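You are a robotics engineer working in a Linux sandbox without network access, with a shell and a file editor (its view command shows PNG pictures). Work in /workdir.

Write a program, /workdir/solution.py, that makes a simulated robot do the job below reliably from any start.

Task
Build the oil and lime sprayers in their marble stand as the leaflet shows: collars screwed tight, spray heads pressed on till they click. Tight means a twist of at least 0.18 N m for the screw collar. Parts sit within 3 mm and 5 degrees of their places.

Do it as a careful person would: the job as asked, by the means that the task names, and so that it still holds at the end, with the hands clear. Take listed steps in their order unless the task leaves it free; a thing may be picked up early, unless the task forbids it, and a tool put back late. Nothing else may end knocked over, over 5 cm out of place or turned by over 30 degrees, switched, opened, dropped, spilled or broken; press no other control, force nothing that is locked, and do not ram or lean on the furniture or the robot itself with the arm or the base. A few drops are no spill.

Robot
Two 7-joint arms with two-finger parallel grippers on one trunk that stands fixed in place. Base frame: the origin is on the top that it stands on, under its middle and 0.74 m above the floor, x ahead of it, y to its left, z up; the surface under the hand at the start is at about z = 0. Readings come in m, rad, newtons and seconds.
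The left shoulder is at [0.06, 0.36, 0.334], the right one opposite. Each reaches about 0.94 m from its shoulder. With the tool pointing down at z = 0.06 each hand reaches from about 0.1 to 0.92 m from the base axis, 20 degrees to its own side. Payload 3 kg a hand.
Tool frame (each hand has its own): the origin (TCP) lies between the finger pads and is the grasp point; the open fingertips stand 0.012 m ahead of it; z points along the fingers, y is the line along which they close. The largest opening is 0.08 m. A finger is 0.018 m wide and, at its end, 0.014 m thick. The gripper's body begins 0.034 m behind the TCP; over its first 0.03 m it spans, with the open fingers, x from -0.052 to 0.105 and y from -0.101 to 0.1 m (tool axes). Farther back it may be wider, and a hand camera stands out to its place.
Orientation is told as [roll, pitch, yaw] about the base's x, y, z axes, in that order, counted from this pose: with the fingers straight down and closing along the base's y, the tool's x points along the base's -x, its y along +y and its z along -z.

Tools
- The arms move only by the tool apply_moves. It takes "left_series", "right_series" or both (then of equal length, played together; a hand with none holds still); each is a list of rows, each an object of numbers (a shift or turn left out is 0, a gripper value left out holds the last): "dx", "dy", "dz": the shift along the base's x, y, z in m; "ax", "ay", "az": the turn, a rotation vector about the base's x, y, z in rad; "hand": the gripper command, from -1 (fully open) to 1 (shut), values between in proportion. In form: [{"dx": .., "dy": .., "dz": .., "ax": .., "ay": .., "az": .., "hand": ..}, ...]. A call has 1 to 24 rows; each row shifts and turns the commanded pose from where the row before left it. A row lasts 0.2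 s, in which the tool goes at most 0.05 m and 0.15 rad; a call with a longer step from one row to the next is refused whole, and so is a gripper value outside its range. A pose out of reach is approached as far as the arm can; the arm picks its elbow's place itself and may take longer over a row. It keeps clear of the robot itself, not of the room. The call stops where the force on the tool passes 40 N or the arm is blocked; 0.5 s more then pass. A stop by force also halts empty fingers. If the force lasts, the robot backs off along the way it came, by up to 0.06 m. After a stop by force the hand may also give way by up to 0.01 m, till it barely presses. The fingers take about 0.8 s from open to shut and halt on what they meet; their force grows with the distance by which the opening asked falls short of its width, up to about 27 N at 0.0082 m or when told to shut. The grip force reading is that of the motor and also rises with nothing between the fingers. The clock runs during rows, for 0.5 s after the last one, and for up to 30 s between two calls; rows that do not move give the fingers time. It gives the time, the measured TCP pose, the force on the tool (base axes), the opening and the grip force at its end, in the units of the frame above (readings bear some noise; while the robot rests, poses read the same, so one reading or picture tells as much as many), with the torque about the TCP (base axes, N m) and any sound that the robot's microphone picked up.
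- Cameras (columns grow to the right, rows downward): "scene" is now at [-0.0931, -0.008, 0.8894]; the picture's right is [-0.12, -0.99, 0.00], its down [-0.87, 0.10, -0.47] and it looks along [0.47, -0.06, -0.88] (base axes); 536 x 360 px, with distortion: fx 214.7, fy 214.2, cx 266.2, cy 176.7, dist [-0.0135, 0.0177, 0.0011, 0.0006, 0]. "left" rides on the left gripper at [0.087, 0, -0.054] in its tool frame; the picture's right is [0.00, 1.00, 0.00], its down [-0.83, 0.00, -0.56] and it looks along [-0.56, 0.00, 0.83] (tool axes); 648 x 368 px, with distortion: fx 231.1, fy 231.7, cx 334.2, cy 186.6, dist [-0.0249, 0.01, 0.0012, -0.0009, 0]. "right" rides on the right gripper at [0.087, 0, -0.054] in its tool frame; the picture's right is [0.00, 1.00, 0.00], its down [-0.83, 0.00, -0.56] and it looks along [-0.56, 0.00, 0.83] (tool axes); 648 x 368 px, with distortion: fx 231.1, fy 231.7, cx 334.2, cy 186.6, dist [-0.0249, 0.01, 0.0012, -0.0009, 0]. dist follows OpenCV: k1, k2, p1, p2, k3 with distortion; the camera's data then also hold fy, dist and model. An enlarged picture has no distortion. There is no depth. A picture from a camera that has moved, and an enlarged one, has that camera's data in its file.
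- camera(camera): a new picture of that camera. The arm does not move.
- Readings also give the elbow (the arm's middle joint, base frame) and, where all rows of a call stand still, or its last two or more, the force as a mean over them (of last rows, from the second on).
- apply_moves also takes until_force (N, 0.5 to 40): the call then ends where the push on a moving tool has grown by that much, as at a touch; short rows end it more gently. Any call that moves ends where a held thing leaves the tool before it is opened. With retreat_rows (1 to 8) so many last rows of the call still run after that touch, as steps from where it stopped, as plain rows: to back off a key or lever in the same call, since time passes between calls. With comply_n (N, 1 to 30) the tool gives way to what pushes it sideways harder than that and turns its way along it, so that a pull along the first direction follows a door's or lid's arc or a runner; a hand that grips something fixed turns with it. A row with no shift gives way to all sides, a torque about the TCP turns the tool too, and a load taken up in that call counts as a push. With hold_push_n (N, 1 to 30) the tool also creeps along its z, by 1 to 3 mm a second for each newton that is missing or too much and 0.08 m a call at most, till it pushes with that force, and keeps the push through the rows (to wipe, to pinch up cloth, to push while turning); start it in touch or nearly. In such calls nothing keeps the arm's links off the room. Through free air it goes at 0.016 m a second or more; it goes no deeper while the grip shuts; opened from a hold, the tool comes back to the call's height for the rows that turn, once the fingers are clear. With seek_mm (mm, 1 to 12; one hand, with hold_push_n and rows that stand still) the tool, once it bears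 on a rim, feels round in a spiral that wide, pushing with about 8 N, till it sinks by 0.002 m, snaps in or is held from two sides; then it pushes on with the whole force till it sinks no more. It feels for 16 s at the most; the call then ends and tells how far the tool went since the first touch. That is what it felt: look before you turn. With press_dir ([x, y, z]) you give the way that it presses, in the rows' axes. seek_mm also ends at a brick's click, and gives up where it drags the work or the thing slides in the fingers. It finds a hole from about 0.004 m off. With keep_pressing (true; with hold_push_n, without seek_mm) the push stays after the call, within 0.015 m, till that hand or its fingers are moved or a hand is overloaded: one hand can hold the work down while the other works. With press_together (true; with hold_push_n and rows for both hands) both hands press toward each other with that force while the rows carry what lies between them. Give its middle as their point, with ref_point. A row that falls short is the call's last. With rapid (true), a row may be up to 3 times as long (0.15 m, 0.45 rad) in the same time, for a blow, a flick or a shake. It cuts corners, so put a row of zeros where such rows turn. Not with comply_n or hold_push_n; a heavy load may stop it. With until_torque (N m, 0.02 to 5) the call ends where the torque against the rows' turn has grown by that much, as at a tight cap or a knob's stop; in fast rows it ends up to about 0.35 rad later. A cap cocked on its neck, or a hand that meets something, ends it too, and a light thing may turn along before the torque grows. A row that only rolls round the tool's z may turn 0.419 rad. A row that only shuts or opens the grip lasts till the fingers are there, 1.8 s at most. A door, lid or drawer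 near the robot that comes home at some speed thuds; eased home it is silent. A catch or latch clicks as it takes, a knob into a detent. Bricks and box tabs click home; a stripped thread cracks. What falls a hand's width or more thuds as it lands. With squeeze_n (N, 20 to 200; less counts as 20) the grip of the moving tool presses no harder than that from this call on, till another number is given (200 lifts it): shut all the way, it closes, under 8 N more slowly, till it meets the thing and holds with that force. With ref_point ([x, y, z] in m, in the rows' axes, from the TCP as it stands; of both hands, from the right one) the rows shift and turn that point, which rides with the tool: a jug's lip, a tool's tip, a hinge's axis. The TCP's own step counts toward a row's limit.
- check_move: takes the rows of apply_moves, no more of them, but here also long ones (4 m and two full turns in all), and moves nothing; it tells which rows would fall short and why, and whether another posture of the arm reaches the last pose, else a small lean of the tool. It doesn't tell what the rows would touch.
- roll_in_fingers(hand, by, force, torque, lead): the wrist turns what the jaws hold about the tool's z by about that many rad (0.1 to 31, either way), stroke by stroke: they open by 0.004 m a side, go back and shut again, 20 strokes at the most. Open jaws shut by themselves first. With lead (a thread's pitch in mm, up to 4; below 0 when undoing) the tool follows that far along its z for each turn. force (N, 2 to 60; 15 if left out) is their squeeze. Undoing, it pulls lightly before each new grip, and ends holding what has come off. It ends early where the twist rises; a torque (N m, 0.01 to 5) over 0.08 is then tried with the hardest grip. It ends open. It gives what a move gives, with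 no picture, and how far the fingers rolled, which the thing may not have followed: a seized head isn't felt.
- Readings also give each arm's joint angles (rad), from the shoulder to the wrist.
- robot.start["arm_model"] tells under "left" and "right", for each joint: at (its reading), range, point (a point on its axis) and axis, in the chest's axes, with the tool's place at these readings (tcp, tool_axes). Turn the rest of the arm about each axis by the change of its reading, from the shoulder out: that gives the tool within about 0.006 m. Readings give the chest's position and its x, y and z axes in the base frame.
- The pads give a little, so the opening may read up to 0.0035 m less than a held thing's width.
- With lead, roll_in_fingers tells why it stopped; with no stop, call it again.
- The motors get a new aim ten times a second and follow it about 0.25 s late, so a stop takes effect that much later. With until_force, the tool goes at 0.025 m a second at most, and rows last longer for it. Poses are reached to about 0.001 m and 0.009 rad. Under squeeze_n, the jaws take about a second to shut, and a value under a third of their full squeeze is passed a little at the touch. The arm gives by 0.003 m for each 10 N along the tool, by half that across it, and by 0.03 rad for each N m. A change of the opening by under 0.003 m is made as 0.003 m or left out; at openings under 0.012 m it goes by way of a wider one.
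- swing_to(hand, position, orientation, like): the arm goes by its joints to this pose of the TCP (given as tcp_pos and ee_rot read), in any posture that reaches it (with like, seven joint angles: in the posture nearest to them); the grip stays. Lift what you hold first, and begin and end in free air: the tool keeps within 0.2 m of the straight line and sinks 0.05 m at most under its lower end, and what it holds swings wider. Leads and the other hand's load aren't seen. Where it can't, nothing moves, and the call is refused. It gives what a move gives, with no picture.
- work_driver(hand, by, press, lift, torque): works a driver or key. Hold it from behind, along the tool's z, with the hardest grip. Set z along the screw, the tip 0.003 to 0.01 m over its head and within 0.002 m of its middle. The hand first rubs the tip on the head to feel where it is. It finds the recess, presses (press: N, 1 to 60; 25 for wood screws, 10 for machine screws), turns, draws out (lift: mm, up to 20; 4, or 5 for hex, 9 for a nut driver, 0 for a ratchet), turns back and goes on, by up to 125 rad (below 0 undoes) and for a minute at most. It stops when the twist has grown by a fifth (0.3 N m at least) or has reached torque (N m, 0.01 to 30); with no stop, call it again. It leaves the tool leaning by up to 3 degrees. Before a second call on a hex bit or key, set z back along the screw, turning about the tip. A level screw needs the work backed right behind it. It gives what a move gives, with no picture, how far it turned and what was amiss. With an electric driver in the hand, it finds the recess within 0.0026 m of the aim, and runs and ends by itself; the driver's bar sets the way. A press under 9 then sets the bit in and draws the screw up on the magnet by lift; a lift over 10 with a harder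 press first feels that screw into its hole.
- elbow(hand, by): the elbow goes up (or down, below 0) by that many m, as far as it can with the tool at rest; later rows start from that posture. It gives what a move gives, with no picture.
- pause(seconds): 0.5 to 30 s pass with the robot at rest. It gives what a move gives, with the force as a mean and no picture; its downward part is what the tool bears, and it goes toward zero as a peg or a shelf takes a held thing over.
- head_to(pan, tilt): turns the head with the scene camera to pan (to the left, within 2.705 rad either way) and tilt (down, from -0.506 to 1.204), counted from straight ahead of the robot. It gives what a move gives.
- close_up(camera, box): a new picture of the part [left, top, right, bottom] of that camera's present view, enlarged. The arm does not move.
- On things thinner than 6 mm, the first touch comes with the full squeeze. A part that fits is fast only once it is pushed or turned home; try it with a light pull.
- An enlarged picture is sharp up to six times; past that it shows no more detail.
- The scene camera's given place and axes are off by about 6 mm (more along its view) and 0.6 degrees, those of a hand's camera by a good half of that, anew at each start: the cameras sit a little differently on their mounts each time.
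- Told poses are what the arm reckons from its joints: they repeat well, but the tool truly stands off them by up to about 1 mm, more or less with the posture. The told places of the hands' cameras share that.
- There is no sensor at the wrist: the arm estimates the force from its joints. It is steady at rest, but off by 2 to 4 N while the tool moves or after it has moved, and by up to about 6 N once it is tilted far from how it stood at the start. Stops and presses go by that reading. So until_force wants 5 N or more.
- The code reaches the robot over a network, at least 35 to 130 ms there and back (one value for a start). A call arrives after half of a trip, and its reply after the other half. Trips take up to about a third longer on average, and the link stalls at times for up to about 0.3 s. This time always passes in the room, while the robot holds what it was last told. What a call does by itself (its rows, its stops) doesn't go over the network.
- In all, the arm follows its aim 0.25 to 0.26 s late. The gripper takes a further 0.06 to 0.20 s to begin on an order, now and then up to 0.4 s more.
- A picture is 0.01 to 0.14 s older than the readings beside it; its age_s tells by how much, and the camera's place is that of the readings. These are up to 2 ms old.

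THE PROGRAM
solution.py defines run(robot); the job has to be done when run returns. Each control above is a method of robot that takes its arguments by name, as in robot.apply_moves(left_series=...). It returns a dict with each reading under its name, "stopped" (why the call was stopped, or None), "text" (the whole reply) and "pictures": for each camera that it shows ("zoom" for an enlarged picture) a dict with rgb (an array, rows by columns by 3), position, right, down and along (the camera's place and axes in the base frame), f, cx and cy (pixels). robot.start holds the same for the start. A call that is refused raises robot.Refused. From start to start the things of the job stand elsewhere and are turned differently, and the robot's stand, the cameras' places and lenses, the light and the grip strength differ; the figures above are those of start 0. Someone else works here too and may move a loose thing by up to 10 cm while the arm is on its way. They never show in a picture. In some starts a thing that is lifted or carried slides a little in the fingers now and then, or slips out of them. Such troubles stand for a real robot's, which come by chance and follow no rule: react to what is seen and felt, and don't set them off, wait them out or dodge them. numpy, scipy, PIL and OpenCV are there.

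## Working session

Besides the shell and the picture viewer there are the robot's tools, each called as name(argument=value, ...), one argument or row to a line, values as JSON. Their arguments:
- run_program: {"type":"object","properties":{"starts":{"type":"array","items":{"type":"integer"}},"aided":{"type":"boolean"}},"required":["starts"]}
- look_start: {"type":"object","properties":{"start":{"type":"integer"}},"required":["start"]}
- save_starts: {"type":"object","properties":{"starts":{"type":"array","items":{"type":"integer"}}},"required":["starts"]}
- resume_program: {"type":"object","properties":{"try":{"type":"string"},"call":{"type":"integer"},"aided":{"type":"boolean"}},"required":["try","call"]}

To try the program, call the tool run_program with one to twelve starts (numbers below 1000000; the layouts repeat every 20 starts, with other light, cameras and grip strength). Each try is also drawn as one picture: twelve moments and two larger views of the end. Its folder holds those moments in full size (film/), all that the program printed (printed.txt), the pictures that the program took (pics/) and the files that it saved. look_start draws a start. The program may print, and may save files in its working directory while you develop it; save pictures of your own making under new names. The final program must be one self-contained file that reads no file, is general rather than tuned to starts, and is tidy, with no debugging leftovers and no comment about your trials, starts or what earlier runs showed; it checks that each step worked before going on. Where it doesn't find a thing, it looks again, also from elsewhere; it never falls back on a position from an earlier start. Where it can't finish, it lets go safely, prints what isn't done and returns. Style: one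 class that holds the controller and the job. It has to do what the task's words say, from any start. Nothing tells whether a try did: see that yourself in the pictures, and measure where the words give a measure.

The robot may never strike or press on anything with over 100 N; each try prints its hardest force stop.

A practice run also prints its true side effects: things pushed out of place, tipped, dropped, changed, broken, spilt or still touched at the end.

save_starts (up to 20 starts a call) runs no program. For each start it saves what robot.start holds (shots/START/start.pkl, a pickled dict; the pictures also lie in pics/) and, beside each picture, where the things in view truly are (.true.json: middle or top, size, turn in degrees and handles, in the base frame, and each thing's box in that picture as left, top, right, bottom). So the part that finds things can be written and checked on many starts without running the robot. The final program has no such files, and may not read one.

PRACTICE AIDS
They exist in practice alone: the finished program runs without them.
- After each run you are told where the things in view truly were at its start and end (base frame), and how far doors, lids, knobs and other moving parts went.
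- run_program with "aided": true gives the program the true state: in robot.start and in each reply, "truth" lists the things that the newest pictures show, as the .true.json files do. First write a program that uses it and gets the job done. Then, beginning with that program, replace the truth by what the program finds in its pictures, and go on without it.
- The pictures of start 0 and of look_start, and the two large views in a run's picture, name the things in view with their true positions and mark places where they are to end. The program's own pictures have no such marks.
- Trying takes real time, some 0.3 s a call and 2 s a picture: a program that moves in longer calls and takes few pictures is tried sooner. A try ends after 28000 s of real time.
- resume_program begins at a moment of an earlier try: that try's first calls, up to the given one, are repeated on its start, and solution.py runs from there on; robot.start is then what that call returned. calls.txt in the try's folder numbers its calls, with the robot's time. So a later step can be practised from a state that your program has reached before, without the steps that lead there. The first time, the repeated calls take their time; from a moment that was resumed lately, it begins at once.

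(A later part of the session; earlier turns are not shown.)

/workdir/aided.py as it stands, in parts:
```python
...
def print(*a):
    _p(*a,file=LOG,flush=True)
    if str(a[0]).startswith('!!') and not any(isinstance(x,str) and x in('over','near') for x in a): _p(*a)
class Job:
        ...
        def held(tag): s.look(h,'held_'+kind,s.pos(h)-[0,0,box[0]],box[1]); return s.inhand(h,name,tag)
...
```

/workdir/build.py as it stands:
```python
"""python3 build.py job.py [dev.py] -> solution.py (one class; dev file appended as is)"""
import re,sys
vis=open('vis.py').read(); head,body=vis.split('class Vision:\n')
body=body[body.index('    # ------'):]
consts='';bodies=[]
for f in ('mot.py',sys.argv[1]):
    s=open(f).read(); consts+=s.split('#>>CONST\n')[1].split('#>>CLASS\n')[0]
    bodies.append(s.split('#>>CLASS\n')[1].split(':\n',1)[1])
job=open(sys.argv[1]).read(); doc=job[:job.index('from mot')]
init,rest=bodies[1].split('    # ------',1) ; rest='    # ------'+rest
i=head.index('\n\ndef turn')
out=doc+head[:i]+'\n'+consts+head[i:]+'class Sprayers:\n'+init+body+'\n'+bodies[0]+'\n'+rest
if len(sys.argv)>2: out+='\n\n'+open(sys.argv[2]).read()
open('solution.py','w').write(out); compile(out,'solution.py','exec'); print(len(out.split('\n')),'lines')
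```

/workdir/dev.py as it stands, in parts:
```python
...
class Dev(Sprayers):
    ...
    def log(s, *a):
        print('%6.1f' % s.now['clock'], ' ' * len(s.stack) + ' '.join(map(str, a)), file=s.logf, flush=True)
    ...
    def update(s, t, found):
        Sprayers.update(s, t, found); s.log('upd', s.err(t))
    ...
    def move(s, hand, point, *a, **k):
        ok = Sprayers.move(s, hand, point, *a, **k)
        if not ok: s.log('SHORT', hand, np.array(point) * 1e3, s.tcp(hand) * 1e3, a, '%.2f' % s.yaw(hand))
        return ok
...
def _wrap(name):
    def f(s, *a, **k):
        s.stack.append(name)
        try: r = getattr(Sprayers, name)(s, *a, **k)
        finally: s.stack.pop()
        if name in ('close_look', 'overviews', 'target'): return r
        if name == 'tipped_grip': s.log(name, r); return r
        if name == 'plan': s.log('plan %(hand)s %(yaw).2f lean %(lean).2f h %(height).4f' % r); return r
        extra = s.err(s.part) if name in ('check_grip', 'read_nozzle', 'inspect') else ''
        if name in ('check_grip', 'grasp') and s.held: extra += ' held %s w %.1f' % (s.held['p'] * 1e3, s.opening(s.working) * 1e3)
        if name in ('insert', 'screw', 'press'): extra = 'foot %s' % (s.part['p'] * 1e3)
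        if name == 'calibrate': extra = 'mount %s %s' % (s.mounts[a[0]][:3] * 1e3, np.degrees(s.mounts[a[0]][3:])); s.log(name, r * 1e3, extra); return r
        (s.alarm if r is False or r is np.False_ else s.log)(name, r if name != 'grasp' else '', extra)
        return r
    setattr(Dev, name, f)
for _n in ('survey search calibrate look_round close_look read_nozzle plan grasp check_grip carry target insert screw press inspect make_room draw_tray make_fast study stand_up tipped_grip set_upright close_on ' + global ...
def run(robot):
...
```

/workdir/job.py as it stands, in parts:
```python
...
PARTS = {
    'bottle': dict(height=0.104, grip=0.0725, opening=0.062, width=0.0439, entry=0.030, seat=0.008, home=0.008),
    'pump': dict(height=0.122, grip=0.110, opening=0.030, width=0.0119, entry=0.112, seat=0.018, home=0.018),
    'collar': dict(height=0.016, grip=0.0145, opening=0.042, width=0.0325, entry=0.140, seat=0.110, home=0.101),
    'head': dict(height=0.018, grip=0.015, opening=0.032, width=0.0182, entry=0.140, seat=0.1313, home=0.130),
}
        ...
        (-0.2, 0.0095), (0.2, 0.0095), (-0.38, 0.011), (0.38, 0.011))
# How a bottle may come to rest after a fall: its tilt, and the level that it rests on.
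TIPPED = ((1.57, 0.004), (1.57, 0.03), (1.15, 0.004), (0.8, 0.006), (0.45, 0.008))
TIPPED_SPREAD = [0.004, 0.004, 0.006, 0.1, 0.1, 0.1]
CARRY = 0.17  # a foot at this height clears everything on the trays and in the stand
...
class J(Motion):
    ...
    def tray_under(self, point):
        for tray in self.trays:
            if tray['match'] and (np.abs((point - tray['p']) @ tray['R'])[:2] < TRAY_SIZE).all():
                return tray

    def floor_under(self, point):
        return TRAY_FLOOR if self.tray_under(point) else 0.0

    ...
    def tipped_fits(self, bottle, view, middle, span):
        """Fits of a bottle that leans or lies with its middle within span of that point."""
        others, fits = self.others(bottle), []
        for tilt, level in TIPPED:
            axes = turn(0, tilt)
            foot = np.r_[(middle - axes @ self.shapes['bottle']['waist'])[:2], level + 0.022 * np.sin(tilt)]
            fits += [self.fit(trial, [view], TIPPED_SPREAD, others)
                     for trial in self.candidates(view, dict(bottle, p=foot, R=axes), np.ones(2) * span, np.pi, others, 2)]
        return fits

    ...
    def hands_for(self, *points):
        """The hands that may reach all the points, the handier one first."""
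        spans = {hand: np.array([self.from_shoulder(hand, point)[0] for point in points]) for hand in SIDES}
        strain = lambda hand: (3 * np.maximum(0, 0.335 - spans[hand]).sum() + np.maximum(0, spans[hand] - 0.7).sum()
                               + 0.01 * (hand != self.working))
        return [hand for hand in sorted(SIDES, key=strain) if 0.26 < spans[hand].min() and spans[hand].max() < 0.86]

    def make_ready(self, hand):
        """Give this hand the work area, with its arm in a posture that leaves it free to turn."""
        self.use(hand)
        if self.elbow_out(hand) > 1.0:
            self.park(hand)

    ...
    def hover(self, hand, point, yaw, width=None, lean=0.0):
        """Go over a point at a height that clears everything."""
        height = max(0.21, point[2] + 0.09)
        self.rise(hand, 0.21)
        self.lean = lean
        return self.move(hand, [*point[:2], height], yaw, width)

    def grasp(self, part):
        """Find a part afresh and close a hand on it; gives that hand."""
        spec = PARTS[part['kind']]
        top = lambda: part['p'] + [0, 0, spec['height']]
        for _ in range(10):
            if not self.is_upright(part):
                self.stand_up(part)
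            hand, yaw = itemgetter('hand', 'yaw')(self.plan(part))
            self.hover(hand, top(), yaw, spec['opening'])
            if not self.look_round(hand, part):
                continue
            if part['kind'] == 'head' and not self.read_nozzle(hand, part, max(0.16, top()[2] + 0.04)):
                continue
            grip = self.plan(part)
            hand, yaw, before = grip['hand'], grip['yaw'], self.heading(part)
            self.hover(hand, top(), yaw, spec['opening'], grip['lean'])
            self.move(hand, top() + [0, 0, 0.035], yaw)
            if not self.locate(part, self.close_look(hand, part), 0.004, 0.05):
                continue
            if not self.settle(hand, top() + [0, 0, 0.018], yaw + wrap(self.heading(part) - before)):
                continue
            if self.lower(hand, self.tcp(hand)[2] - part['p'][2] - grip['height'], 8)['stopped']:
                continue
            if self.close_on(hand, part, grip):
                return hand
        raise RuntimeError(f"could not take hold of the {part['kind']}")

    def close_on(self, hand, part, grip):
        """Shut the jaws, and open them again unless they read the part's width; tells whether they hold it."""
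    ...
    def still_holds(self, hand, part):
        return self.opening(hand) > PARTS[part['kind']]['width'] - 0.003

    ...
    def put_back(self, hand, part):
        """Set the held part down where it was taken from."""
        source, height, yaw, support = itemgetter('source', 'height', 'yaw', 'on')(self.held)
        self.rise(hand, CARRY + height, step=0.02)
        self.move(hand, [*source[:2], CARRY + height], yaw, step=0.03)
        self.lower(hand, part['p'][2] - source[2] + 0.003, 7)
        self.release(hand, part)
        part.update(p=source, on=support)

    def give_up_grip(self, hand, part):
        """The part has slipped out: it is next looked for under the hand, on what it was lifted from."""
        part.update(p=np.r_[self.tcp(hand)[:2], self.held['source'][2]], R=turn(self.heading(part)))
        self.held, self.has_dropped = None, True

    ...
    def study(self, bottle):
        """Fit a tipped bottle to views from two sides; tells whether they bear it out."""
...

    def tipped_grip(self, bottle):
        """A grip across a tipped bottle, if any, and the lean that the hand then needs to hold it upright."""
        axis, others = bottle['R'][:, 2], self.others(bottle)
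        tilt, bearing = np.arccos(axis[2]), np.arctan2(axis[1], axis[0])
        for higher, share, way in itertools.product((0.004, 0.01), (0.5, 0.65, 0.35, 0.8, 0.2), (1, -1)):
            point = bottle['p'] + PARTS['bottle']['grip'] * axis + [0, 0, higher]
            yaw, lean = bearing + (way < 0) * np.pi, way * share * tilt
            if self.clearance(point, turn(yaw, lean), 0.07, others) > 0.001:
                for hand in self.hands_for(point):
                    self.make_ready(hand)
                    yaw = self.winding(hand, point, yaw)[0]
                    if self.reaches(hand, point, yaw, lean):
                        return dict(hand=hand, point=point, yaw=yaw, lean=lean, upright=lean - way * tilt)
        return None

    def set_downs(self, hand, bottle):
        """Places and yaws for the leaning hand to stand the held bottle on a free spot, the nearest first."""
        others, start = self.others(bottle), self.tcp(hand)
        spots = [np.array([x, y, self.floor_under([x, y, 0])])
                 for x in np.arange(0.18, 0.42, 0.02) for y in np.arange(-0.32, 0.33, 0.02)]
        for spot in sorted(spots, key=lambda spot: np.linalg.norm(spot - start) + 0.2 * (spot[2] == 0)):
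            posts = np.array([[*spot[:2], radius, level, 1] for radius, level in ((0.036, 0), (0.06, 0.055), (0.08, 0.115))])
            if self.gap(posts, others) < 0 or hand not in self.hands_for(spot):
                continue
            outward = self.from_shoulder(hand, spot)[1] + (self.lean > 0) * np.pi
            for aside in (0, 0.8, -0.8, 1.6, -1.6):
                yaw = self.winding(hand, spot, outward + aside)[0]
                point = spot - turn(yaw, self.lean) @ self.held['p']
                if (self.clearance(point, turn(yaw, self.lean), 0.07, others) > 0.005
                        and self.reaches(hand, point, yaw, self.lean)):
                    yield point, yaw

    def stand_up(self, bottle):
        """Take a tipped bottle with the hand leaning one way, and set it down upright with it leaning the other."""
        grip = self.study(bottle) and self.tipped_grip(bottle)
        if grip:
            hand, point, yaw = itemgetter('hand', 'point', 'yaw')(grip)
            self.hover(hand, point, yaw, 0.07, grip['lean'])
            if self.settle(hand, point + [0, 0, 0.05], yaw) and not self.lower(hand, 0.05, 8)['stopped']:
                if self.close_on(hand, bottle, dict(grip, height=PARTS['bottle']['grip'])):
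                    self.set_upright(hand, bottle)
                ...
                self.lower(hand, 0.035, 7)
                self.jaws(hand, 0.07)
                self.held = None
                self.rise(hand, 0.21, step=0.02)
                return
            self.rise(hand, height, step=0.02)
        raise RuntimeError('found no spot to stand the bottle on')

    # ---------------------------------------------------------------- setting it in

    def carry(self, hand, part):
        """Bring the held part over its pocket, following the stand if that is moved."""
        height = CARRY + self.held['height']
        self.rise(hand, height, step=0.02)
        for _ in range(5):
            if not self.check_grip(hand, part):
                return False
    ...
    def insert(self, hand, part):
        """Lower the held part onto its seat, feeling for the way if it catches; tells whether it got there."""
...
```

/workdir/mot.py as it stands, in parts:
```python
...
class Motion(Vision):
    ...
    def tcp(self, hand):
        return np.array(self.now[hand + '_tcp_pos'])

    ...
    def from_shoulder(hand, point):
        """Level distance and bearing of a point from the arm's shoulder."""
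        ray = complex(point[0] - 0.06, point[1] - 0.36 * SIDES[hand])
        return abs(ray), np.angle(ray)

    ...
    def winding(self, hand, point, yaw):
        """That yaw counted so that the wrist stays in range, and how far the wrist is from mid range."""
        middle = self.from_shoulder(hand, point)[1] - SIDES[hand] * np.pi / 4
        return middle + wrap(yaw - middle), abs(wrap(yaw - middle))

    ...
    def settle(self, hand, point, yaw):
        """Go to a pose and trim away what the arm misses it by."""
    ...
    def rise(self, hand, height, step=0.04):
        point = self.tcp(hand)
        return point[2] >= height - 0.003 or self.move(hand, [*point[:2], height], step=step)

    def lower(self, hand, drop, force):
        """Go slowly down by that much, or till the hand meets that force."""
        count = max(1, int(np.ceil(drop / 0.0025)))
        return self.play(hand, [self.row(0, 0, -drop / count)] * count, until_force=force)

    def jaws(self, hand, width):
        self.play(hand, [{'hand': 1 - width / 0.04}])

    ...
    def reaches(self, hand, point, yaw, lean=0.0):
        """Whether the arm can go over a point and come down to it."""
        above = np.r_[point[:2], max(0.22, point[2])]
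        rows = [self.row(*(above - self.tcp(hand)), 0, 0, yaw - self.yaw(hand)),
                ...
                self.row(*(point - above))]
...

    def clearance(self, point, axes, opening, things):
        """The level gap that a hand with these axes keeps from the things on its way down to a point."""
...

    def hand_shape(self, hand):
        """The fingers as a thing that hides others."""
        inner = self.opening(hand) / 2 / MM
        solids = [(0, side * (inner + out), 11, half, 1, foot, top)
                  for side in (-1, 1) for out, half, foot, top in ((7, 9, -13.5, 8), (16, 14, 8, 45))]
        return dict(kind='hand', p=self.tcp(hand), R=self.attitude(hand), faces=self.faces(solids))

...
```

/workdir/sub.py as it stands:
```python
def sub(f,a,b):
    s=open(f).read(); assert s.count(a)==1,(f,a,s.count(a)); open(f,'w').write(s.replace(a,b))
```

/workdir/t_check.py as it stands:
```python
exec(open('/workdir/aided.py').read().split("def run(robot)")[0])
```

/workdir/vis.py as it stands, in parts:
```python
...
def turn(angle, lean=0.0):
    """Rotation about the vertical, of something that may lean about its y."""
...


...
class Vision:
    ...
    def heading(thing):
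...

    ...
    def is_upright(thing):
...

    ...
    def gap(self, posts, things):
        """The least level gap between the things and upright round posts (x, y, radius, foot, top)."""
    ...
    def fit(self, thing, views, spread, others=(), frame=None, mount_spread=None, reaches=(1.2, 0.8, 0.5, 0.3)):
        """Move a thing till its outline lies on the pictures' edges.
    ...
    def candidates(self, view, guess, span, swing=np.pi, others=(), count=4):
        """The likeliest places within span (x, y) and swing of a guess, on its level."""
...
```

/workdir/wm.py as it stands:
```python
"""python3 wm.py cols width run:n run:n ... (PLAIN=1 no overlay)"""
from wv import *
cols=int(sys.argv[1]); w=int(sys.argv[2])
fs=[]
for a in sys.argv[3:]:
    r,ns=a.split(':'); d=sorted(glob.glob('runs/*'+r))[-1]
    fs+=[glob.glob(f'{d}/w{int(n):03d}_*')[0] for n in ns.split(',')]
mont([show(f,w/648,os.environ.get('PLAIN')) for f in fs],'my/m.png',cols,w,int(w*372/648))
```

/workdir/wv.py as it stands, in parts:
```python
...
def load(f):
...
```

```bash
cd /workdir && cat > /tmp/e.py <<'EOF'
import sys; sys.path.insert(0,'/workdir')
from sub import sub
s=open('job.py').read()
a=s.index("    def tipped_grip(self, bottle):"); b=s.index("    # ---------------------------------------------------------------- setting it in")
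new='''    def tipped_grip(self, bottle):
        """A grip across a tipped bottle, if any: one to turn it upright with, else one to lay it in the open with."""
        axis, others = bottle['R'][:, 2], self.others(bottle)
        tilt, bearing = np.arccos(axis[2]), np.arctan2(axis[1], axis[0])
        plans = [(PARTS['bottle']['grip'], share * tilt, 0.0) for share in (0.5, 0.65, 0.35, 0.8, 0.2, 0.0)]
        plans += [(along, lean, np.pi / 2) for lean in (0.0, -0.4, 0.4, -0.7) for along in (0.05, 0.07, 0.03, 0.015)]
        for (along, towards_neck, last_tilt), higher, way in itertools.product(plans, (0.004, 0.012), (1, -1)):
            point = bottle['p'] + along * axis + [0, 0, higher]
            lean, last_lean = way * towards_neck, way * (towards_neck + last_tilt - tilt)
            for hand in self.hands_for(point) if -0.95 < last_lean < 1.1 else []:
                yaw = self.winding(hand, point, bearing + (way < 0) * np.pi)[0]
                if self.may_lean(hand, point, yaw, lean, others):
                    self.make_ready(hand)
                    if self.reaches(hand, point, yaw, lean):
                        return dict(hand=hand, point=point, yaw=yaw, lean=lean, height=PARTS['bottle']['grip'],
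                                    way=way, last_lean=last_lean, last_tilt=last_tilt)
        return None

    def set_downs(self, hand, bottle):
        """Places and yaws to set the held bottle down with, on free spots where it can be taken up again."""
        way, lean, tilt = itemgetter('way', 'last_lean', 'last_tilt')(self.held)
        others, start = self.others(bottle), self.tcp(hand)
        spots = [np.array([x, y, self.floor_under([x, y, 0]) + 0.022 * np.sin(tilt)])
                 for x in np.arange(0.16, 0.41, 0.03) for y in np.arange(-0.3, 0.31, 0.03)]
        spots.sort(key=lambda spot: np.linalg.norm(spot - start) + 0.2 * (not self.tray_under(spot)))
        for foot, aside in itertools.product(spots, (0, 0.8, -0.8, 1.6, -1.6, 2.4, -2.4, np.pi)):
            yaw = self.winding(hand, foot, self.from_shoulder(hand, foot)[1] + aside)[0]
            point, axis = foot - turn(yaw, lean) @ self.held['p'], turn(yaw, way * tilt)[:, 2]
            again = foot + PARTS['bottle']['grip'] * axis + [0, 0, 0.004]
            poses = [(point, yaw, lean), (again, self.winding(hand, again, yaw + (way < 0) * np.pi)[0], tilt / 2)]
            posts = np.array([[*(foot + along * axis)[:2], 0.04, 0, 1] for along in (0, 0.04, 0.08)])
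            if (hand in self.hands_for(point, again) and self.gap(posts, others) > 0
                    and all(self.may_lean(hand, *pose, others, 0.01) for pose in poses)
                    and all(self.reaches(hand, *pose) for pose in poses)):
                yield point, yaw

    def stand_up(self, bottle):
        """Take a tipped bottle with the hand leaning one way, and set it down with the hand leaning the other."""
        grip = self.study(bottle) and self.tipped_grip(bottle)
        if grip:
            hand, point, yaw = itemgetter('hand', 'point', 'yaw')(grip)
            for lean in (0.0, grip['lean']):
                self.hover(hand, point, yaw, 0.07, lean)
            if (self.settle(hand, point + [0, 0, 0.05], yaw) and not self.lower(hand, 0.05, 8)['stopped']
                    and self.close_on(hand, bottle, grip)):
                self.held['p'][1] = 0.0
                self.set_down(hand, bottle)
            self.hover(hand, self.tcp(hand) * [1, 1, 0], self.yaw(hand))
        if not grip or self.is_upright(bottle):
            bottle.update(p=np.r_[bottle['p'][:2], self.floor_under(bottle['p'])], R=turn(self.heading(bottle)))

    def set_down(self, hand, bottle):
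        """Carry the tipped bottle to a free spot, turn it as planned and let it go there."""
        height, places = 0.28, self.set_downs(hand, bottle)
        while self.still_holds(hand, bottle):
            self.rise(hand, height, step=0.02)
            self.lean = 0.0
            self.move(hand, self.tcp(hand))
            point, yaw = next(places, (None, None))
            if point is None:
                raise RuntimeError('found no spot to set the bottle down on')
            self.move(hand, [*point[:2], height], yaw, step=0.03)
            self.lean = self.held['last_lean']
            if self.move(hand, [*point[:2], height], yaw) and self.move(hand, point + [0, 0, 0.025], yaw, step=0.02):
                self.lower(hand, 0.035, 7)
                self.jaws(hand, 0.07)
                self.held = None
                return
        self.give_up_grip(hand, bottle)

'''
open('job.py','w').write(s[:a]+new+s[b:])
sub('job.py', """            if not self.is_upright(part):
                self.stand_up(part)
""", """            if not self.is_upright(part):
                self.stand_up(part)
                continue
""")
sub('job.py', "for _ in range(10):\n            if not self.is_upright", "for _ in range(12):\n            if not self.is_upright")
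sub('job.py', """        source, height, yaw, support = itemgetter('source', 'height', 'yaw', 'on')(self.held)
        self.rise(hand, CARRY + height, step=0.02)
        self.move(hand, [*source[:2], CARRY + height], yaw, step=0.03)
""", """        source, height, yaw, self.lean, support = itemgetter('source', 'height', 'yaw', 'lean', 'on')(self.held)
        point = source - turn(yaw, self.lean) @ self.held['p']
        self.rise(hand, CARRY + height, step=0.02)
        self.move(hand, [*point[:2], CARRY + height], yaw, step=0.03)
""")
sub('mot.py', """    def hand_shape(self, hand):""", '''    def may_lean(self, hand, point, yaw, lean, things, margin=0.001):
        """Whether a wide open hand that leans far has room on its way down to a point, and its wrist too."""
        axes, inward = turn(yaw, lean), -turn(self.from_shoulder(hand, point)[1])[:, 0]
        aside = inward - axes[:, 2] * (inward @ axes[:, 2])
        wrist = point + 0.207 * axes[:, 2] + 0.088 * aside / np.linalg.norm(aside)
        return (wrist[2] > 0.08 and self.gap(np.array([[*wrist[:2], 0.07, wrist[2] - 0.07, 1]]), things) > margin
                and self.clearance(point, axes, 0.07, things) > margin)

    def hand_shape(self, hand):''')
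for f in ('dev.py','dev_f.py'):
    d=open(f).read().replace('set_upright','set_down').replace("if name == 'tipped_grip': s.log(name, r); return r","if name == 'tipped_grip': s.log(name, r and '%(hand)s yaw %(yaw).2f lean %(lean).2f -> %(last_lean).2f tilt %(last_tilt).2f' % r); return r")
    open(f,'w').write(d)
EOF
python3 /tmp/e.py; python3 build.py job.py dev_f.py; cat > fl.sh <<'EOF'
#!/bin/bash
# summary of topple tests
for d in "$@"; do echo "--- $d"; awk '/TOPPLED|left the tool/{h=1} h' $d/log.txt | grep "TOPPLED\|study\|tipped_grip\|PEEK\|SHORT\|!!\|inspect\|msg\|TIPPED" | grep -v "NOT LOC\|look_round False\|changed by as much" | sed 's/np.float64//g; s/bottle\///; s/  */ /g' | cut -c1-150; done
EOF
```

```text
1408 lines
```

run_program(
  starts=[1,2,3,6],
  aided=true,
)

```text
start 1: the program ran to its end; ended at 187 s after 153 calls; force stops 0; side effects: none; picture: runs/052_start1/film.png
truly, at the start (base frame, m): marble stand middle [0.288, -0.035, 0.015], turned -14.0 degrees; oil sprayer bottle middle [0.365, 0.27, 0.056], turned -90.0 degrees; spray pump middle [0.357, -0.166, 0.074], turned -87.0 degrees; lime juice bottle middle [0.365, 0.18, 0.056], turned -90.0 degrees; spray pump middle [0.36, -0.238, 0.074], turned -87.0 degrees; screw collar middle [0.266, -0.167, 0.012], turned -87.0 degrees; yellow spray head middle [0.277, 0.185, 0.013], turned -90.0 degrees; screw collar middle [0.27, -0.246, 0.012], turned -87.0 degrees; green spray head middle [0.277, 0.265, 0.013], turned -90.0 degrees; sprayer leaflet middle [0.57, -0.005, 0.133], turned -81.0 degrees; pump holder middle [0.358, -0.202, 0.056], turned -87.0 degrees; orange napkin middle [0.464, -0.425, 0.019], its own corners [[0.526, -0.39, 0.018],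 [0.559, -0.511, 0.021], [0.444, -0.545, 0.001], [0.387, -0.32, 0.001]], 38% lying open; black tray middle [0.313, -0.204, 0.007], turned -87.0 degrees; grey tray middle [0.325, 0.225, 0.007], turned -90.0 degrees
truly, at the end (base frame, m): marble stand middle [0.288, -0.035, 0.015], turned -14.0 degrees; oil sprayer bottle middle [0.404, 0.276, 0.033], turned -92.0 degrees; spray pump middle [0.357, -0.166, 0.074], turned -87.0 degrees; lime juice bottle middle [0.365, 0.18, 0.056], turned -90.0 degrees; spray pump middle [0.36, -0.238, 0.074], turned -87.0 degrees; screw collar middle [0.266, -0.167, 0.012], turned -87.0 degrees; yellow spray head middle [0.277, 0.185, 0.013], turned -90.0 degrees; screw collar middle [0.27, -0.246, 0.012], turned -87.0 degrees; green spray head middle [0.277, 0.265, 0.013], turned -90.0 degrees
114 bottle look_round; Stopped: found no spot to set the bottle down on.
Not done: oil bottle, lime bottle, oil pump, lime pump, oil collar, lime collar, oil head, lime head.

start 2: the program ran to its end; ended at 919 s after 456 calls; force stops 0; side effects: none; picture: runs/052_start2/film.png
truly, at the start (base frame, m): marble stand middle [0.293, 0.024, 0.015], turned -7.0 degrees; oil sprayer bottle middle [0.351, 0.253, 0.056], turned -81.0 degrees; spray pump middle [0.365, -0.167, 0.074], turned -92.0 degrees; lime juice bottle middle [0.365, 0.164, 0.056], turned -81.0 degrees; spray pump middle [0.363, -0.239, 0.074], turned -92.0 degrees; screw collar middle [0.275, -0.161, 0.012], turned -92.0 degrees; yellow spray head middle [0.277, 0.155, 0.013], turned -81.0 degrees; screw collar middle [0.273, -0.241, 0.012], turned -92.0 degrees; green spray head middle [0.265, 0.234, 0.013], turned -81.0 degrees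; orange napkin middle [0.464, -0.425, 0.019], its own corners [[0.526, -0.39, 0.018], [0.559, -0.511, 0.021], [0.444, -0.545, 0.001], [0.387, -0.32, 0.001]], 38% lying open; pump holder middle [0.364, -0.203, 0.056], turned -92.0 degrees; sprayer leaflet middle [0.577, -0.003, 0.133], turned -93.0 degrees; black tray middle [0.319, -0.202, 0.007], turned -92.0 degrees; grey tray middle [0.318, 0.203, 0.007], turned -81.0 degrees
truly, at the end (base frame, m): marble stand middle [0.293, 0.024, 0.015], turned -7.0 degrees; oil sprayer bottle middle [0.256, 0.028, 0.06], turned 173.0 degrees; spray pump middle [0.365, -0.167, 0.074], turned -92.0 degrees; lime juice bottle middle [0.335, 0.199, 0.056], turned 139.0 degrees; spray pump middle [0.363, -0.239, 0.074], turned -92.0 degrees; screw collar middle [0.275, -0.161, 0.012], turned -92.0 degrees; yellow spray head middle [0.277, 0.16, 0.013], turned -80.0 degrees; screw collar middle [0.273, -0.241, 0.012], turned -92.0 degrees; green spray head middle [0.263, 0.239, 0.013], turned -80.0 degrees
111 bottle look_round; 322 bottle look_round; 432 bottle insert; 480 bottle look_round; 493 bottle study; 498 bottle look_round; solution.py:1338: RuntimeWarning: invalid value encountered in arccos
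  return base + ' TIPPED est %.0f az %.0f true %s midERR %s' % (np.degrees(np.arccos(a[2])), np.degrees(np.arctan2(a[1], a[0])), u['tilt'], (t['p'] + a * u['size'][2] / 2 - u['centre']) * 1e3)
556 bottle insert; 622 bottle insert; 647 bottle look_round; 659 bottle study; 678 bottle look_round; 703 bottle look_round; 751 bottle close_on; 775 bottle study; 798 bottle look_round; 820 bottle study; 830 bottle look_round; 841 bottle study; 886 bottle look_round; 911 bottle study; Stopped: could not take hold of the bottle.
Not done: lime bottle, oil pump, lime pump, oil collar, lime collar, oil head, lime head.

start 3: the program ran to its end; ended at 300 s after 173 calls; force stops 0; side effects: none; picture: runs/052_start3/film.png
truly, at the start (base frame, m): marble stand middle [0.327, -0.002, 0.015], turned -156.0 degrees; oil sprayer bottle middle [0.365, 0.238, 0.056], turned -95.0 degrees; spray pump middle [0.36, -0.162, 0.074], turned -83.0 degrees; lime juice bottle middle [0.357, 0.148, 0.056], turned -95.0 degrees; spray pump middle [0.369, -0.233, 0.074], turned -83.0 degrees; screw collar middle [0.27, -0.169, 0.012], turned -83.0 degrees; yellow spray head middle [0.27, 0.16, 0.013], turned -95.0 degrees; screw collar middle [0.28, -0.248, 0.012], turned -83.0 degrees; green spray head middle [0.277, 0.24, 0.013], turned -95.0 degrees; sprayer leaflet middle [0.559, -0.058, 0.133], turned -94.0 degrees; pump holder middle [0.364, -0.198, 0.056], turned -83.0 degrees; grey tray middle [0.321, 0.196, 0.007], turned -95.0 degrees; orange napkin middle [0.464, -0.425, 0.019], its own corners [[0.526, -0.39, 0.018], [0.559, -0.511, 0.021], [0.444, -0.545, 0.001], [0.387, -0.32, 0.001]], 38% lying open; black tray middle [0.319, -0.203, 0.007],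 turned -83.0 degrees
truly, at the end (base frame, m): marble stand middle [0.327, -0.002, 0.015], turned -156.0 degrees; oil sprayer bottle middle [0.36, 0.013, 0.06], turned -156.0 degrees; spray pump middle [0.36, -0.162, 0.074], turned -83.0 degrees; lime juice bottle middle [0.292, -0.018, 0.06], turned -157.0 degrees; spray pump middle [0.369, -0.233, 0.074], turned -83.0 degrees; screw collar middle [0.27, -0.169, 0.012], turned -83.0 degrees; yellow spray head middle [0.27, 0.16, 0.013], turned -95.0 degrees; screw collar middle [0.28, -0.248, 0.012], turned -83.0 degrees; green spray head middle [0.277, 0.24, 0.013], turned -95.0 degrees
119 bottle look_round;

start 6: the program ran to its end; ended at 692 s after 288 calls; force stops 0; side effects: none; picture: runs/052_start6/film.png
truly, at the start (base frame, m): marble stand middle [0.345, 0.11, 0.015], turned -14.0 degrees; oil sprayer bottle middle [0.365, 0.32, 0.056], turned -90.0 degrees; spray pump middle [0.371, -0.116, 0.074], turned -89.0 degrees; lime juice bottle middle [0.365, 0.23, 0.056], turned -90.0 degrees; spray pump middle [0.373, -0.188, 0.074], turned -89.0 degrees; screw collar middle [0.281, -0.114, 0.012], turned -89.0 degrees; yellow spray head middle [0.277, 0.235, 0.013], turned -90.0 degrees; screw collar middle [0.283, -0.194, 0.012], turned -89.0 degrees; green spray head middle [0.277, 0.315, 0.013], turned -90.0 degrees; pump holder middle [0.372, -0.152, 0.056], turned -89.0 degrees; sprayer leaflet middle [0.563, 0.118, 0.133], turned -86.0 degrees; black tray middle [0.327, -0.153, 0.007], turned -89.0 degrees; grey tray middle [0.325, 0.275, 0.007], turned -90.0 degrees; orange napkin middle [0.464, -0.375, 0.019], its own corners [[0.526, -0.34, 0.018],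 [0.559, -0.461, 0.021], [0.444, -0.495, 0.001], [0.387, -0.27, 0.001]], 38% lying open
truly, at the end (base frame, m): marble stand middle [0.345, 0.11, 0.015], turned -14.0 degrees; oil sprayer bottle middle [0.309, 0.119, 0.06], turned 166.0 degrees; spray pump middle [0.371, -0.116, 0.074], turned -89.0 degrees; lime juice bottle middle [0.448, 0.19, 0.029], turned 4.0 degrees; spray pump middle [0.373, -0.188, 0.074], turned -89.0 degrees; screw collar middle [0.281, -0.114, 0.012], turned -89.0 degrees; yellow spray head middle [0.277, 0.235, 0.013], turned -90.0 degrees; screw collar middle [0.283, -0.194, 0.012], turned -89.0 degrees; green spray head middle [0.277, 0.315, 0.013], turned -90.0 degrees
124 bottle look_round; 324 bottle look_round; 346 bottle look_round; 362 bottle study; 378 bottle look_round; 395 bottle study; 410 bottle look_round; 432 bottle study; 526 bottle look_round; 550 bottle study; 664 bottle look_round; 681 bottle study; Stopped: could not take hold of the bottle.
Not done: lime bottle, oil pump, lime pump, oil collar, lime collar, oil head, lime head.
```

```bash
cd /workdir && bash fl.sh runs/052_start{1,2,3,6}
```

```text
--- runs/052_start1
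 112.5 TOPPLED False 2.9680864674784693
 113.6 upd y at [352.1 279.1 28.4] -172deg m0.62 TIPPED est 92 az -3 true 82 midERR [-0.1 0. -6. ]
 130.2 look 016_study_bottle
 134.3 look 017_study_bottle
 134.3 upd y at [352.3 279.2 25.3] 4deg m0.66 TIPPED est 82 az -3 true 82 midERR [-0.3 0.8 -0.2]
 134.3 study True 
 134.3 tipped_grip left yaw -0.05 lean 0.00 -> 0.15 tilt 1.57
--- runs/052_start2
 107.0 TOPPLED False 23.56932287481561
 110.7 upd y at [390.7 253.7 29.3] 175deg m0.52 TIPPED est 95 az 21 true 104 midERR [ 4.2 2. -4.5]
 128.4 look 016_study_bottle
 132.5 look 017_study_bottle
 132.5 upd y at [388.9 249. 41.4] -170deg m0.66 TIPPED est 104 az 23 true 104 midERR [ 0.3 -1. -0.1]
 132.5 study True 
 132.5 tipped_grip left yaw 0.41 lean 0.00 -> -0.24 tilt 1.57
 167.2 PEEK y at [159.2 -0.4 47.8] 14deg m0.66 TIPPED est 90 az -75 true 91 midERR [-0.2 0.5 -0.1]
 179.1 look 019_study_bottle
 183.3 look 020_study_bottle
 183.3 upd y at [159.7 -2.2 22. ] -123deg m0.72 TIPPED est 90 az -73 true 90 midERR [ 0.1 -0.9 0.3]
 183.3 study True 
 183.3 tipped_grip left yaw -1.27 lean 0.78 -> -0.78 tilt 0.00
 215.5 PEEK y at [340.3 239.6 28.7] -115deg m0.72 ERR [0.3 0.6 0.7] -0.3
 264.3 look 027_inspect_bottle
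 264.3 look 028_inspectC_bottle
 264.3 inspect True y at [255.7 28.2 8. ] -97deg m0.76 ERR [-0.3 0.2 0. ] 0.3
 305.1 TOPPLED True 60.59787775133869
 322.1 upd g at [370.8 113.8 20.7] -99deg m0.50 TIPPED est 60 az -129 true 119 midERR [-8.4 -8.5 9.4]
 340.8 look 034_study_bottle
 344.8 look 035_study_bottle
 344.8 upd g at [374.3 113.1 17.5] -97deg m0.58 TIPPED est 62 az -131 true 119 midERR [-6.9 -8.2 5.2]
 344.8 study True 
 344.8 tipped_grip left yaw -2.29 lean 0.22 -> -0.86 tilt 0.00
 378.6 PEEK g at [340.3 180. 28.9] -106deg m0.58 TIPPED est 0 az 102 true 175 midERR [-4.8 -3.5 13.9]
 389.4 upd g at [344.9 185.9 4. ] -120deg m0.41 TIPPED est 0 az 0 true 180 midERR [-3.1 0.9 0. ]
 392.2 upd g at [344.2 189.6 4. ] -124deg m0.38 TIPPED est 0 az 0 true 180 midERR [-3.8 4.6 0. ]
 405.4 check_grip True g at [343.2 189.2 174.7] -124deg m0.47 TIPPED est 0 az -24 true 179 midERR [-5.8 2.2 5.7] held [ 0. 1.3 -67.1] w 44.0
 408.0 check_grip True g at [336.4 17.7 182. ] -97deg m0.66 TIPPED est 1 az 112 true 179 midERR [ 0.2 0.2 12. ] held [ -6.9 -0.2 -60.7] w 44.0
 414.4 check_grip True g at [329.8 18.3 20.4] -97deg m0.83 TIPPED est 0 az -98 true 179 midERR [ 0.8 -0.8 12.4] held [ -6.9 0.5 -60.6] w 44.0
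 431.6 msg apply_moves ['the left tool went since the first touch: [0.0015, -0.0026, -0.0002]'] F [3. 3. 5.1]
 431.6 check_grip True g at [331.7 15.4 20.3] -96deg m0.85 TIPPED est 1 az -162 true 180 midERR [ 0.2 -0.8 12.3] held [ -6.7 0.6 -60.1] w 44.0
 431.6 !! insert False foot [331.7 15.4 20.3]
 468.3 upd g at [336.8 191.1 4. ] -118deg m0.39 TIPPED est 0 az 0 true 180 midERR [-6.2 0.1 0. ]
 474.7 upd g at [337.7 191.4 4. ] -120deg m0.42 TIPPED est 0 az 0 true 180 midERR [-5.3 0.4 0. ]
 479.7 upd g at [320. 146.8 48.8] -21deg m0.54 TIPPED est 86 az 11 true 180 midERR [ 28. -34.5 -4. ]
 488.5 look 049_study_bottle
 492.6 look 050_study_bottle
 492.6 !! study False 
 497.5 upd g at [340.6 193.1 4. ] -28deg m0.48 TIPPED est 0 az 0 true 180 midERR [-2.4 2.1 0. ]
 497.5 upd g at [341.2 194.1 4. ] -30deg m0.44 TIPPED est 0 az 0 true 180 midERR [-1.8 3.1 0. ]
 503.5 upd g at [337.1 191.1 4. ] -30deg m0.42 TIPPED est 0 az 0 true 180 midERR [-5.9 0.1 0. ]
 508.4 upd g at [338.9 192.3 4. ] -39deg m0.43 TIPPED est 0 az 0 true 180 midERR [-4.1 1.3 0. ]
 508.4 upd g at [339.2 192.5 4. ] -41deg m0.43 TIPPED est nan az 0 true 180 midERR [-3.8 1.5 0. ]
 515.8 upd g at [340.2 196.5 4. ] -35deg m0.42 TIPPED est 0 az 0 true 180 midERR [-2.8 5.5 -0. ]
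 529.1 check_grip True g at [341. 196.8 177.8] -35deg m0.51 TIPPED est 1 az -8 true 179 midERR [-4.5 4.8 6.8] held [ -0.6 -1.2 -65.3] w 44.0
 531.7 check_grip True g at [335.2 16.9 181.8] -7deg m0.67 TIPPED est 0 az 10 true 179 midERR [-1.5 -0. 11.8] held [ -5.6 0.6 -60.1] w 44.0
 539.1 check_grip True g at [330. 19.1 20.7] -7deg m0.86 TIPPED est 1 az 22 true 179 midERR [-0.5 -0.7 12.7] held [ -6.6 0.8 -59.4] w 44.0
 556.3 msg apply_moves ['the right tool went since the first touch: [0.0015, -0.0027, -0.0004]'] F [3. 4.4 1.9]
 556.3 check_grip True g at [332.1 17.3 20.8] -7deg m0.86 TIPPED est 1 az -111 true 180 midERR [-1.1 -1.1 12.8] held [ -6.3 0.9 -58.8] w 44.0
 556.3 !! insert False foot [332.1 17.3 20.8]
 581.9 upd g at [335.4 198.2 4. ] -41deg m0.40 TIPPED est 0 az 0 true 180 midERR [-5.6 2.2 -0. ]
 584.4 upd g at [335.4 197.7 4. ] -39deg m0.40 TIPPED est nan az 0 true 180 midERR [-5.6 1.7 0. ]
 594.9 check_grip True g at [334. 195.9 175. ] -39deg m0.54 TIPPED est 0 az 102 true 180 midERR [-6.1 2.2 4. ] held [ 0.8 2.3 -67.8] w 44.0
 597.5 check_grip True g at [328.6 17.9 177.1] -8deg m0.58 TIPPED est 0 az 127 true 180 midERR [-6.5 -2. 6.1] held [ 0.7 2.4 -65.5] w 44.0
 604.4 check_grip True g at [335.4 20.2 20.5] -7deg m0.85 TIPPED est 0 az 110 true 180 midERR [-0.7 -0.6 12.5] held [ -5. 0.8 -59.4] w 44.0
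 621.8 msg apply_moves ['the right tool went since the first touch: [0.0008, 0.0013, 0.0]'] F [-4.4 3. 2.9]
 621.8 check_grip True g at [336.4 22.2 20.4] -7deg m0.87 TIPPED est 0 az -131 true 179 midERR [-0.8 -1. 12.4] held [ -5.2 0.7 -59.5] w 44.0
 621.8 !! insert False foot [336.4 22.2 20.4]
 647.0 upd g at [282.9 143.2 17.5] 9deg m0.57 TIPPED est 25 az 12 true 180 midERR [-30.7 -51.2 8.7]
 655.0 look 069_study_bottle
 659.0 look 070_study_bottle
 659.0 !! study False 
 678.0 upd g at [342.2 202.9 4. ] 50deg m0.44 TIPPED est 0 az 0 true 180 midERR [7.2 3.9 0. ]
 678.0 upd g at [342.2 202.9 4. ] 50deg m0.44 TIPPED est 0 az 0 true 180 midERR [7.2 3.9 0. ]
 702.9 upd g at [331. 0.9 19.1] 168deg m0.50 TIPPED est 25 az 170 true 180 midERR [ -25.5 -194.5 10.3]
 721.6 look 076_study_bottle
 725.6 look 077_study_bottle
 725.6 upd g at [325. -44.6 42.2] 168deg m0.40 TIPPED est 89 az 83 true 180 midERR [ -3.7 -192. -13. ]
 725.6 study True 
 725.6 tipped_grip left yaw -4.83 lean 0.00 -> 0.02 tilt 1.57
 750.6 !! close_on False 
 771.1 look 078_study_bottle
 775.2 look 079_study_bottle
 775.2 !! study False 
 797.7 upd g at [331. 0.9 19. ] 168deg m0.48 TIPPED est 25 az 170 true 180 midERR [ -25.4 -194.5 10.2]
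 816.4 look 083_study_bottle
 820.5 look 084_study_bottle
 820.5 !! study False 
 829.7 upd g at [382.2 7.3 42.9] 164deg m0.50 TIPPED est 86 az 172 true 180 midERR [ -4.2 -184.7 -9.6]
 836.8 look 086_study_bottle
 840.9 look 087_study_bottle
 840.9 !! study False 
 885.6 upd g at [ 374.7 -348.8 22.9] 131deg m0.57 TIPPED est 45 az 121 true 180 midERR [ 21. -516.3 3.8]
 906.7 look 093_study_bottle
 910.8 look 094_study_bottle
 910.8 !! study False 
--- runs/052_start3
 117.6 TOPPLED True 176.41018188640734
 118.9 upd y at [350.6 24.7 49.9] 114deg m0.65 TIPPED est 89 az -169 true 90 midERR [-2.4 -0.3 -1.5]
 130.1 look 016_study_bottle
 134.3 look 017_study_bottle
 134.3 upd y at [351.5 25.7 51.5] 136deg m0.63 TIPPED est 90 az -166 true 90 midERR [-1. -1.4 -0.2]
 134.3 study True 
 134.3 tipped_grip right yaw 3.38 lean 0.78 -> -0.78 tilt 0.00
 172.6 PEEK y at [370.1 209.2 29. ] -76deg m0.63 ERR [-0.9 1.2 4. ] 0.2 TILT 1
 235.6 msg apply_moves ['the right tool went since the first touch: [0.0004, -0.0007, -0.0192]', 'stopped in row 3 (right hand): it sank and bears aga
 240.1 look 025_inspect_bottle
 240.1 look 026_inspectC_bottle
 240.1 inspect True y at [360.1 11.6 8. ] 24deg m0.70 ERR [ 0.1 -1.4 0. ] 0.3
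 258.5 msg apply_moves ['stopped in row 5 (right hand): the held thing left the tool; the commanded '] F [ 0.2 -0.1 -2. ]
 258.5 SHORT right [356.4 146.4 245. ] [356.3 146.7 135.7] () 1.50
 292.3 look 034_inspect_bottle
 292.3 look 035_inspectC_bottle
 292.3 inspect True g at [291.7 -17.8 8. ] -66deg m0.74 ERR [-0.3 0.2 0. ] 1.3
--- runs/052_start6
 104.2 TOPPLED True 194.19879065922987
 124.0 upd y at [179.9 222.6 19.5] -29deg m0.66 TIPPED est 90 az -93 true 90 midERR [ 2.9 0.6 -2.1]
 137.8 look 017_study_bottle
 141.8 look 018_study_bottle
 141.8 upd y at [177.5 220. 21.4] -84deg m0.73 TIPPED est 89 az -93 true 90 midERR [ 0.6 -2. 0. ]
 141.8 study True 
 158.1 tipped_grip right yaw 1.52 lean -0.55 -> 1.01 tilt 0.00
 185.4 SHORT right [191.7 146.8 280. ] [181.8 147.5 279.9] ((5.204394708537499),) 3.41
 186.3 SHORT right [191.7 146.8 280. ] [181.7 147.5 279.9] ((5.204394708537499),) 3.41
 200.6 PEEK y at [159.7 119.6 24.4] 167deg m0.73 ERR [ 1.7 -0.4 1.4] -0.4 TILT 1
 257.7 look 025_inspect_bottle
 257.7 look 026_inspectC_bottle
 257.7 inspect True y at [309.7 118.9 8. ] 165deg m0.78 ERR [ 0.7 -0.1 0. ] -0.6
 317.1 TOPPLED False -37.96028631317596
 323.8 upd g at [400.1 200.3 4. ] 177deg m0.49 TIPPED est 0 az 0 true 90 midERR [-47.9 10.3 27. ]
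 323.8 upd g at [400.8 204.7 4. ] -179deg m0.60 TIPPED est 0 az 0 true 90 midERR [-47.2 14.7 27. ]
 345.6 upd g at [435.1 238.3 48.3] 175deg m0.58 TIPPED est 92 az -88 true 90 midERR [-10.7 -3.6 17.5]
 358.0 look 032_study_bottle
 362.1 look 033_study_bottle
 362.1 !! study False 
 378.3 upd g at [379.4 78.9 18.1] 162deg m0.51 TIPPED est 28 az 150 true 90 midERR [-89.9 -98.9 35. ]
 390.9 look 036_study_bottle
 395.0 look 037_study_bottle
 395.0 !! study False 
 404.9 upd g at [376.9 86.3 0. ] 171deg m0.40 TIPPED est 0 az 0 true 90 midERR [ -71.1 -103.7 23. ]
 409.8 upd g at [272.8 210.2 23.8] -24deg m0.46 TIPPED est 47 az -25 true 90 midERR [-141.1 4.2 30.5]
 427.9 look 041_study_bottle
 431.9 look 042_study_bottle
 431.9 !! study False 
 526.1 upd g at [447.1 180.6 18.6] -178deg m0.51 TIPPED est 26 az 178 true 90 midERR [-24. -8.7 36.2]
 546.2 look 051_study_bottle
 550.2 look 052_study_bottle
 550.2 !! study False 
 664.0 upd g at [435.3 238.3 48. ] 175deg m0.58 TIPPED est 92 az -88 true 90 midERR [-10.7 -3.6 17.3]
 676.9 look 062_study_bottle
 680.9 look 063_study_bottle
 680.9 !! study False 
```

```bash
cd /workdir && cat > /tmp/e.py <<'EOF'
import sys; sys.path.insert(0,'/workdir')
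from sub import sub
sub('job.py', """# How a bottle may come to rest after a fall: its tilt, and the level that it rests on.
TIPPED = ((1.57, 0.004), (1.57, 0.03), (1.15, 0.004), (0.8, 0.006), (0.45, 0.008))
""", """# How a bottle may come to rest after a fall: its tilt, and the height of its middle.
TIPPED = ((0.45, 0.064), (0.8, 0.058), (1.1, 0.046), (1.35, 0.034), (1.57, 0.025), (1.57, 0.052), (1.8, 0.033),
          (2.1, 0.042))
""")
sub('job.py', """        for tilt, level in TIPPED:
            axes = turn(0, tilt)
            foot = np.r_[(middle - axes @ self.shapes['bottle']['waist'])[:2], level + 0.022 * np.sin(tilt)]
            fits += [self.fit(trial, [view], TIPPED_SPREAD, others)
                     for trial in self.candidates(view, dict(bottle, p=foot, R=axes), np.ones(2) * span, np.pi, others, 2)]
""", """        for tilt, height in TIPPED:
            guess = dict(bottle, R=turn(0, tilt))
            guess['p'] = np.r_[middle[:2], height] - guess['R'][:, 2] * PARTS['bottle']['height'] / 2
            fits += [self.fit(trial, [view], TIPPED_SPREAD, others)
                     for trial in self.candidates(view, guess, np.ones(2) * span, np.pi, others, 2)]
""")
EOF
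python3 /tmp/e.py; cat > t41.py <<'EOF'
from wv import *
from multiprocessing import Pool
def one(pair):
    J,v,t=load(pair[0]); v2=load(pair[1])[1]; views=[v,v2]
    middle=t['p']+t['R']@J.shapes['bottle']['waist']; t0=time.time()
    trials=[t,*(x for view in views for x in J.tipped_fits(t,view,middle,0.035))]
    fits=sorted([J.fit(x,views,TIPPED_SPREAD,J.others(t)) for x in trials],key=lambda f:-f['match'])
    u=[u for u in J.truth if u['name'].endswith('bottle') and {'yellow':'oil','green':'lime'}[t['colour']] in u['name']]
    b=fits[0]; other=next((f for f in fits if f['R'][:,2]@b['R'][:,2]<0.8),None)
    d=lambda f:'m%.2f tilt %.0f az %.0f'%(f['match'],np.degrees(np.arccos(f['R'][2,2])),np.degrees(np.arctan2(f['R'][1,2],f['R'][0,2])))
    return '%s %s | true %s err %s | next %s %.0fs'%(pair[0][5:21],d(b),u and u[0]['tilt'],u and (b['p']+b['R'][:,2]*.052-u[0]['centre'])*1e3,other and d(other),time.time()-t0)
if __name__=='__main__':
    fs=[f for a in sys.argv[1:] for f in sorted(glob.glob('runs/'+a+'*/w*_study_*'))]
    with Pool(6) as p:
        for l in p.map(one,list(zip(fs[::2],fs[1::2]))): print(l)
EOF
OMP_NUM_THREADS=1 python3 t41.py 051_start[123] 052 | cut -c1-140; PLAIN=1 python3 wm.py 2 600 052_start6:32,33 052_start2:34,35
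```

```text
051_start1/w016_ m0.60 tilt 81 az 3 | true 81 err [-0.3  0.9 -0.7] | next m0.51 tilt 98 az -177 27s
051_start2/w016_ m0.65 tilt 105 az 7 | true 105 err [ 0.  -0.5  0.2] | next m0.56 tilt 75 az -173 28s
051_start3/w016_ m0.60 tilt 91 az -165 | true 90 err [-0.8 -1.1 -0.3] | next m0.52 tilt 89 az 15 32s
051_start3/w029_ m0.72 tilt 90 az 43 | true 90 err [-1.  -1.4 -1.1] | next m0.55 tilt 90 az -137 27s
052_start1/w016_ m0.66 tilt 82 az -3 | true 82 err [-0.3  0.8 -0.1] | next m0.50 tilt 98 az 177 28s
052_start2/w016_ m0.66 tilt 104 az 23 | true 104 err [ 0.3 -1.  -0.1] | next m0.54 tilt 76 az -157 29s
052_start2/w019_ m0.72 tilt 89 az -73 | true 90 err [ 0.2 -0.9  0.4] | next m0.57 tilt 90 az 107 29s
052_start2/w034_ m0.58 tilt 62 az -131 | true 119 err [-6.9 -8.2  5.2] | next m0.31 tilt 102 az 58 30s
052_start2/w049_ m0.26 tilt 24 az 59 | true 180 err [-1.1 -4.1  4.7] | next m0.23 tilt 101 az -119 25s
052_start2/w069_ m0.23 tilt 43 az 47 | true 180 err [-5.7 -7.4 -0.3] | next m0.20 tilt 74 az -127 22s
052_start2/w076_ m0.37 tilt 89 az 83 | true 180 err [  10.3 -193.8  -11.5] | next m0.27 tilt 49 az 76 24s
052_start2/w078_ m0.38 tilt 89 az 83 | true 180 err [  -2.8 -192.2  -12.1] | next m0.24 tilt 77 az -96 26s
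052_start2/w083_ m0.37 tilt 89 az 83 | true 180 err [  -3.7 -191.9  -13.1] | next m0.22 tilt 44 az 76 24s
052_start2/w086_ m0.31 tilt 84 az 173 | true 180 err [  -4.8 -185.8  -10.5] | next m0.28 tilt 90 az 81 24s
052_start2/w093_ m0.14 tilt 24 az 118 | true 180 err [  57.4 -537.9    3.2] | next None 7s
052_start3/w016_ m0.63 tilt 90 az -166 | true 90 err [-1.  -1.4 -0.2] | next m0.32 tilt 53 az 10 31s
052_start6/w017_ m0.74 tilt 89 az -93 | true 90 err [ 0.6 -2.   0. ] | next m0.58 tilt 91 az 87 28s
052_start6/w032_ m0.47 tilt 90 az -87 | true 90 err [-0.8  0.5 -6.3] | next m0.29 tilt 86 az -177 28s
052_start6/w036_ m0.29 tilt 93 az 76 | true 90 err [-66.8 -98.3  12.3] | next m0.26 tilt 101 az -101 23s
052_start6/w041_ m0.15 tilt 24 az -12 | true 90 err [-153.5   22.3   30.7] | next None 6s
052_start6/w051_ m0.73 tilt 90 az -87 | true 90 err [-0.5 -1.2  0.3] | next m0.37 tilt 84 az 91 15s
052_start6/w062_ m0.43 tilt 90 az 93 | true 90 err [-1.5 12.1 -6.5] | next m0.32 tilt 85 az -90 13s
```

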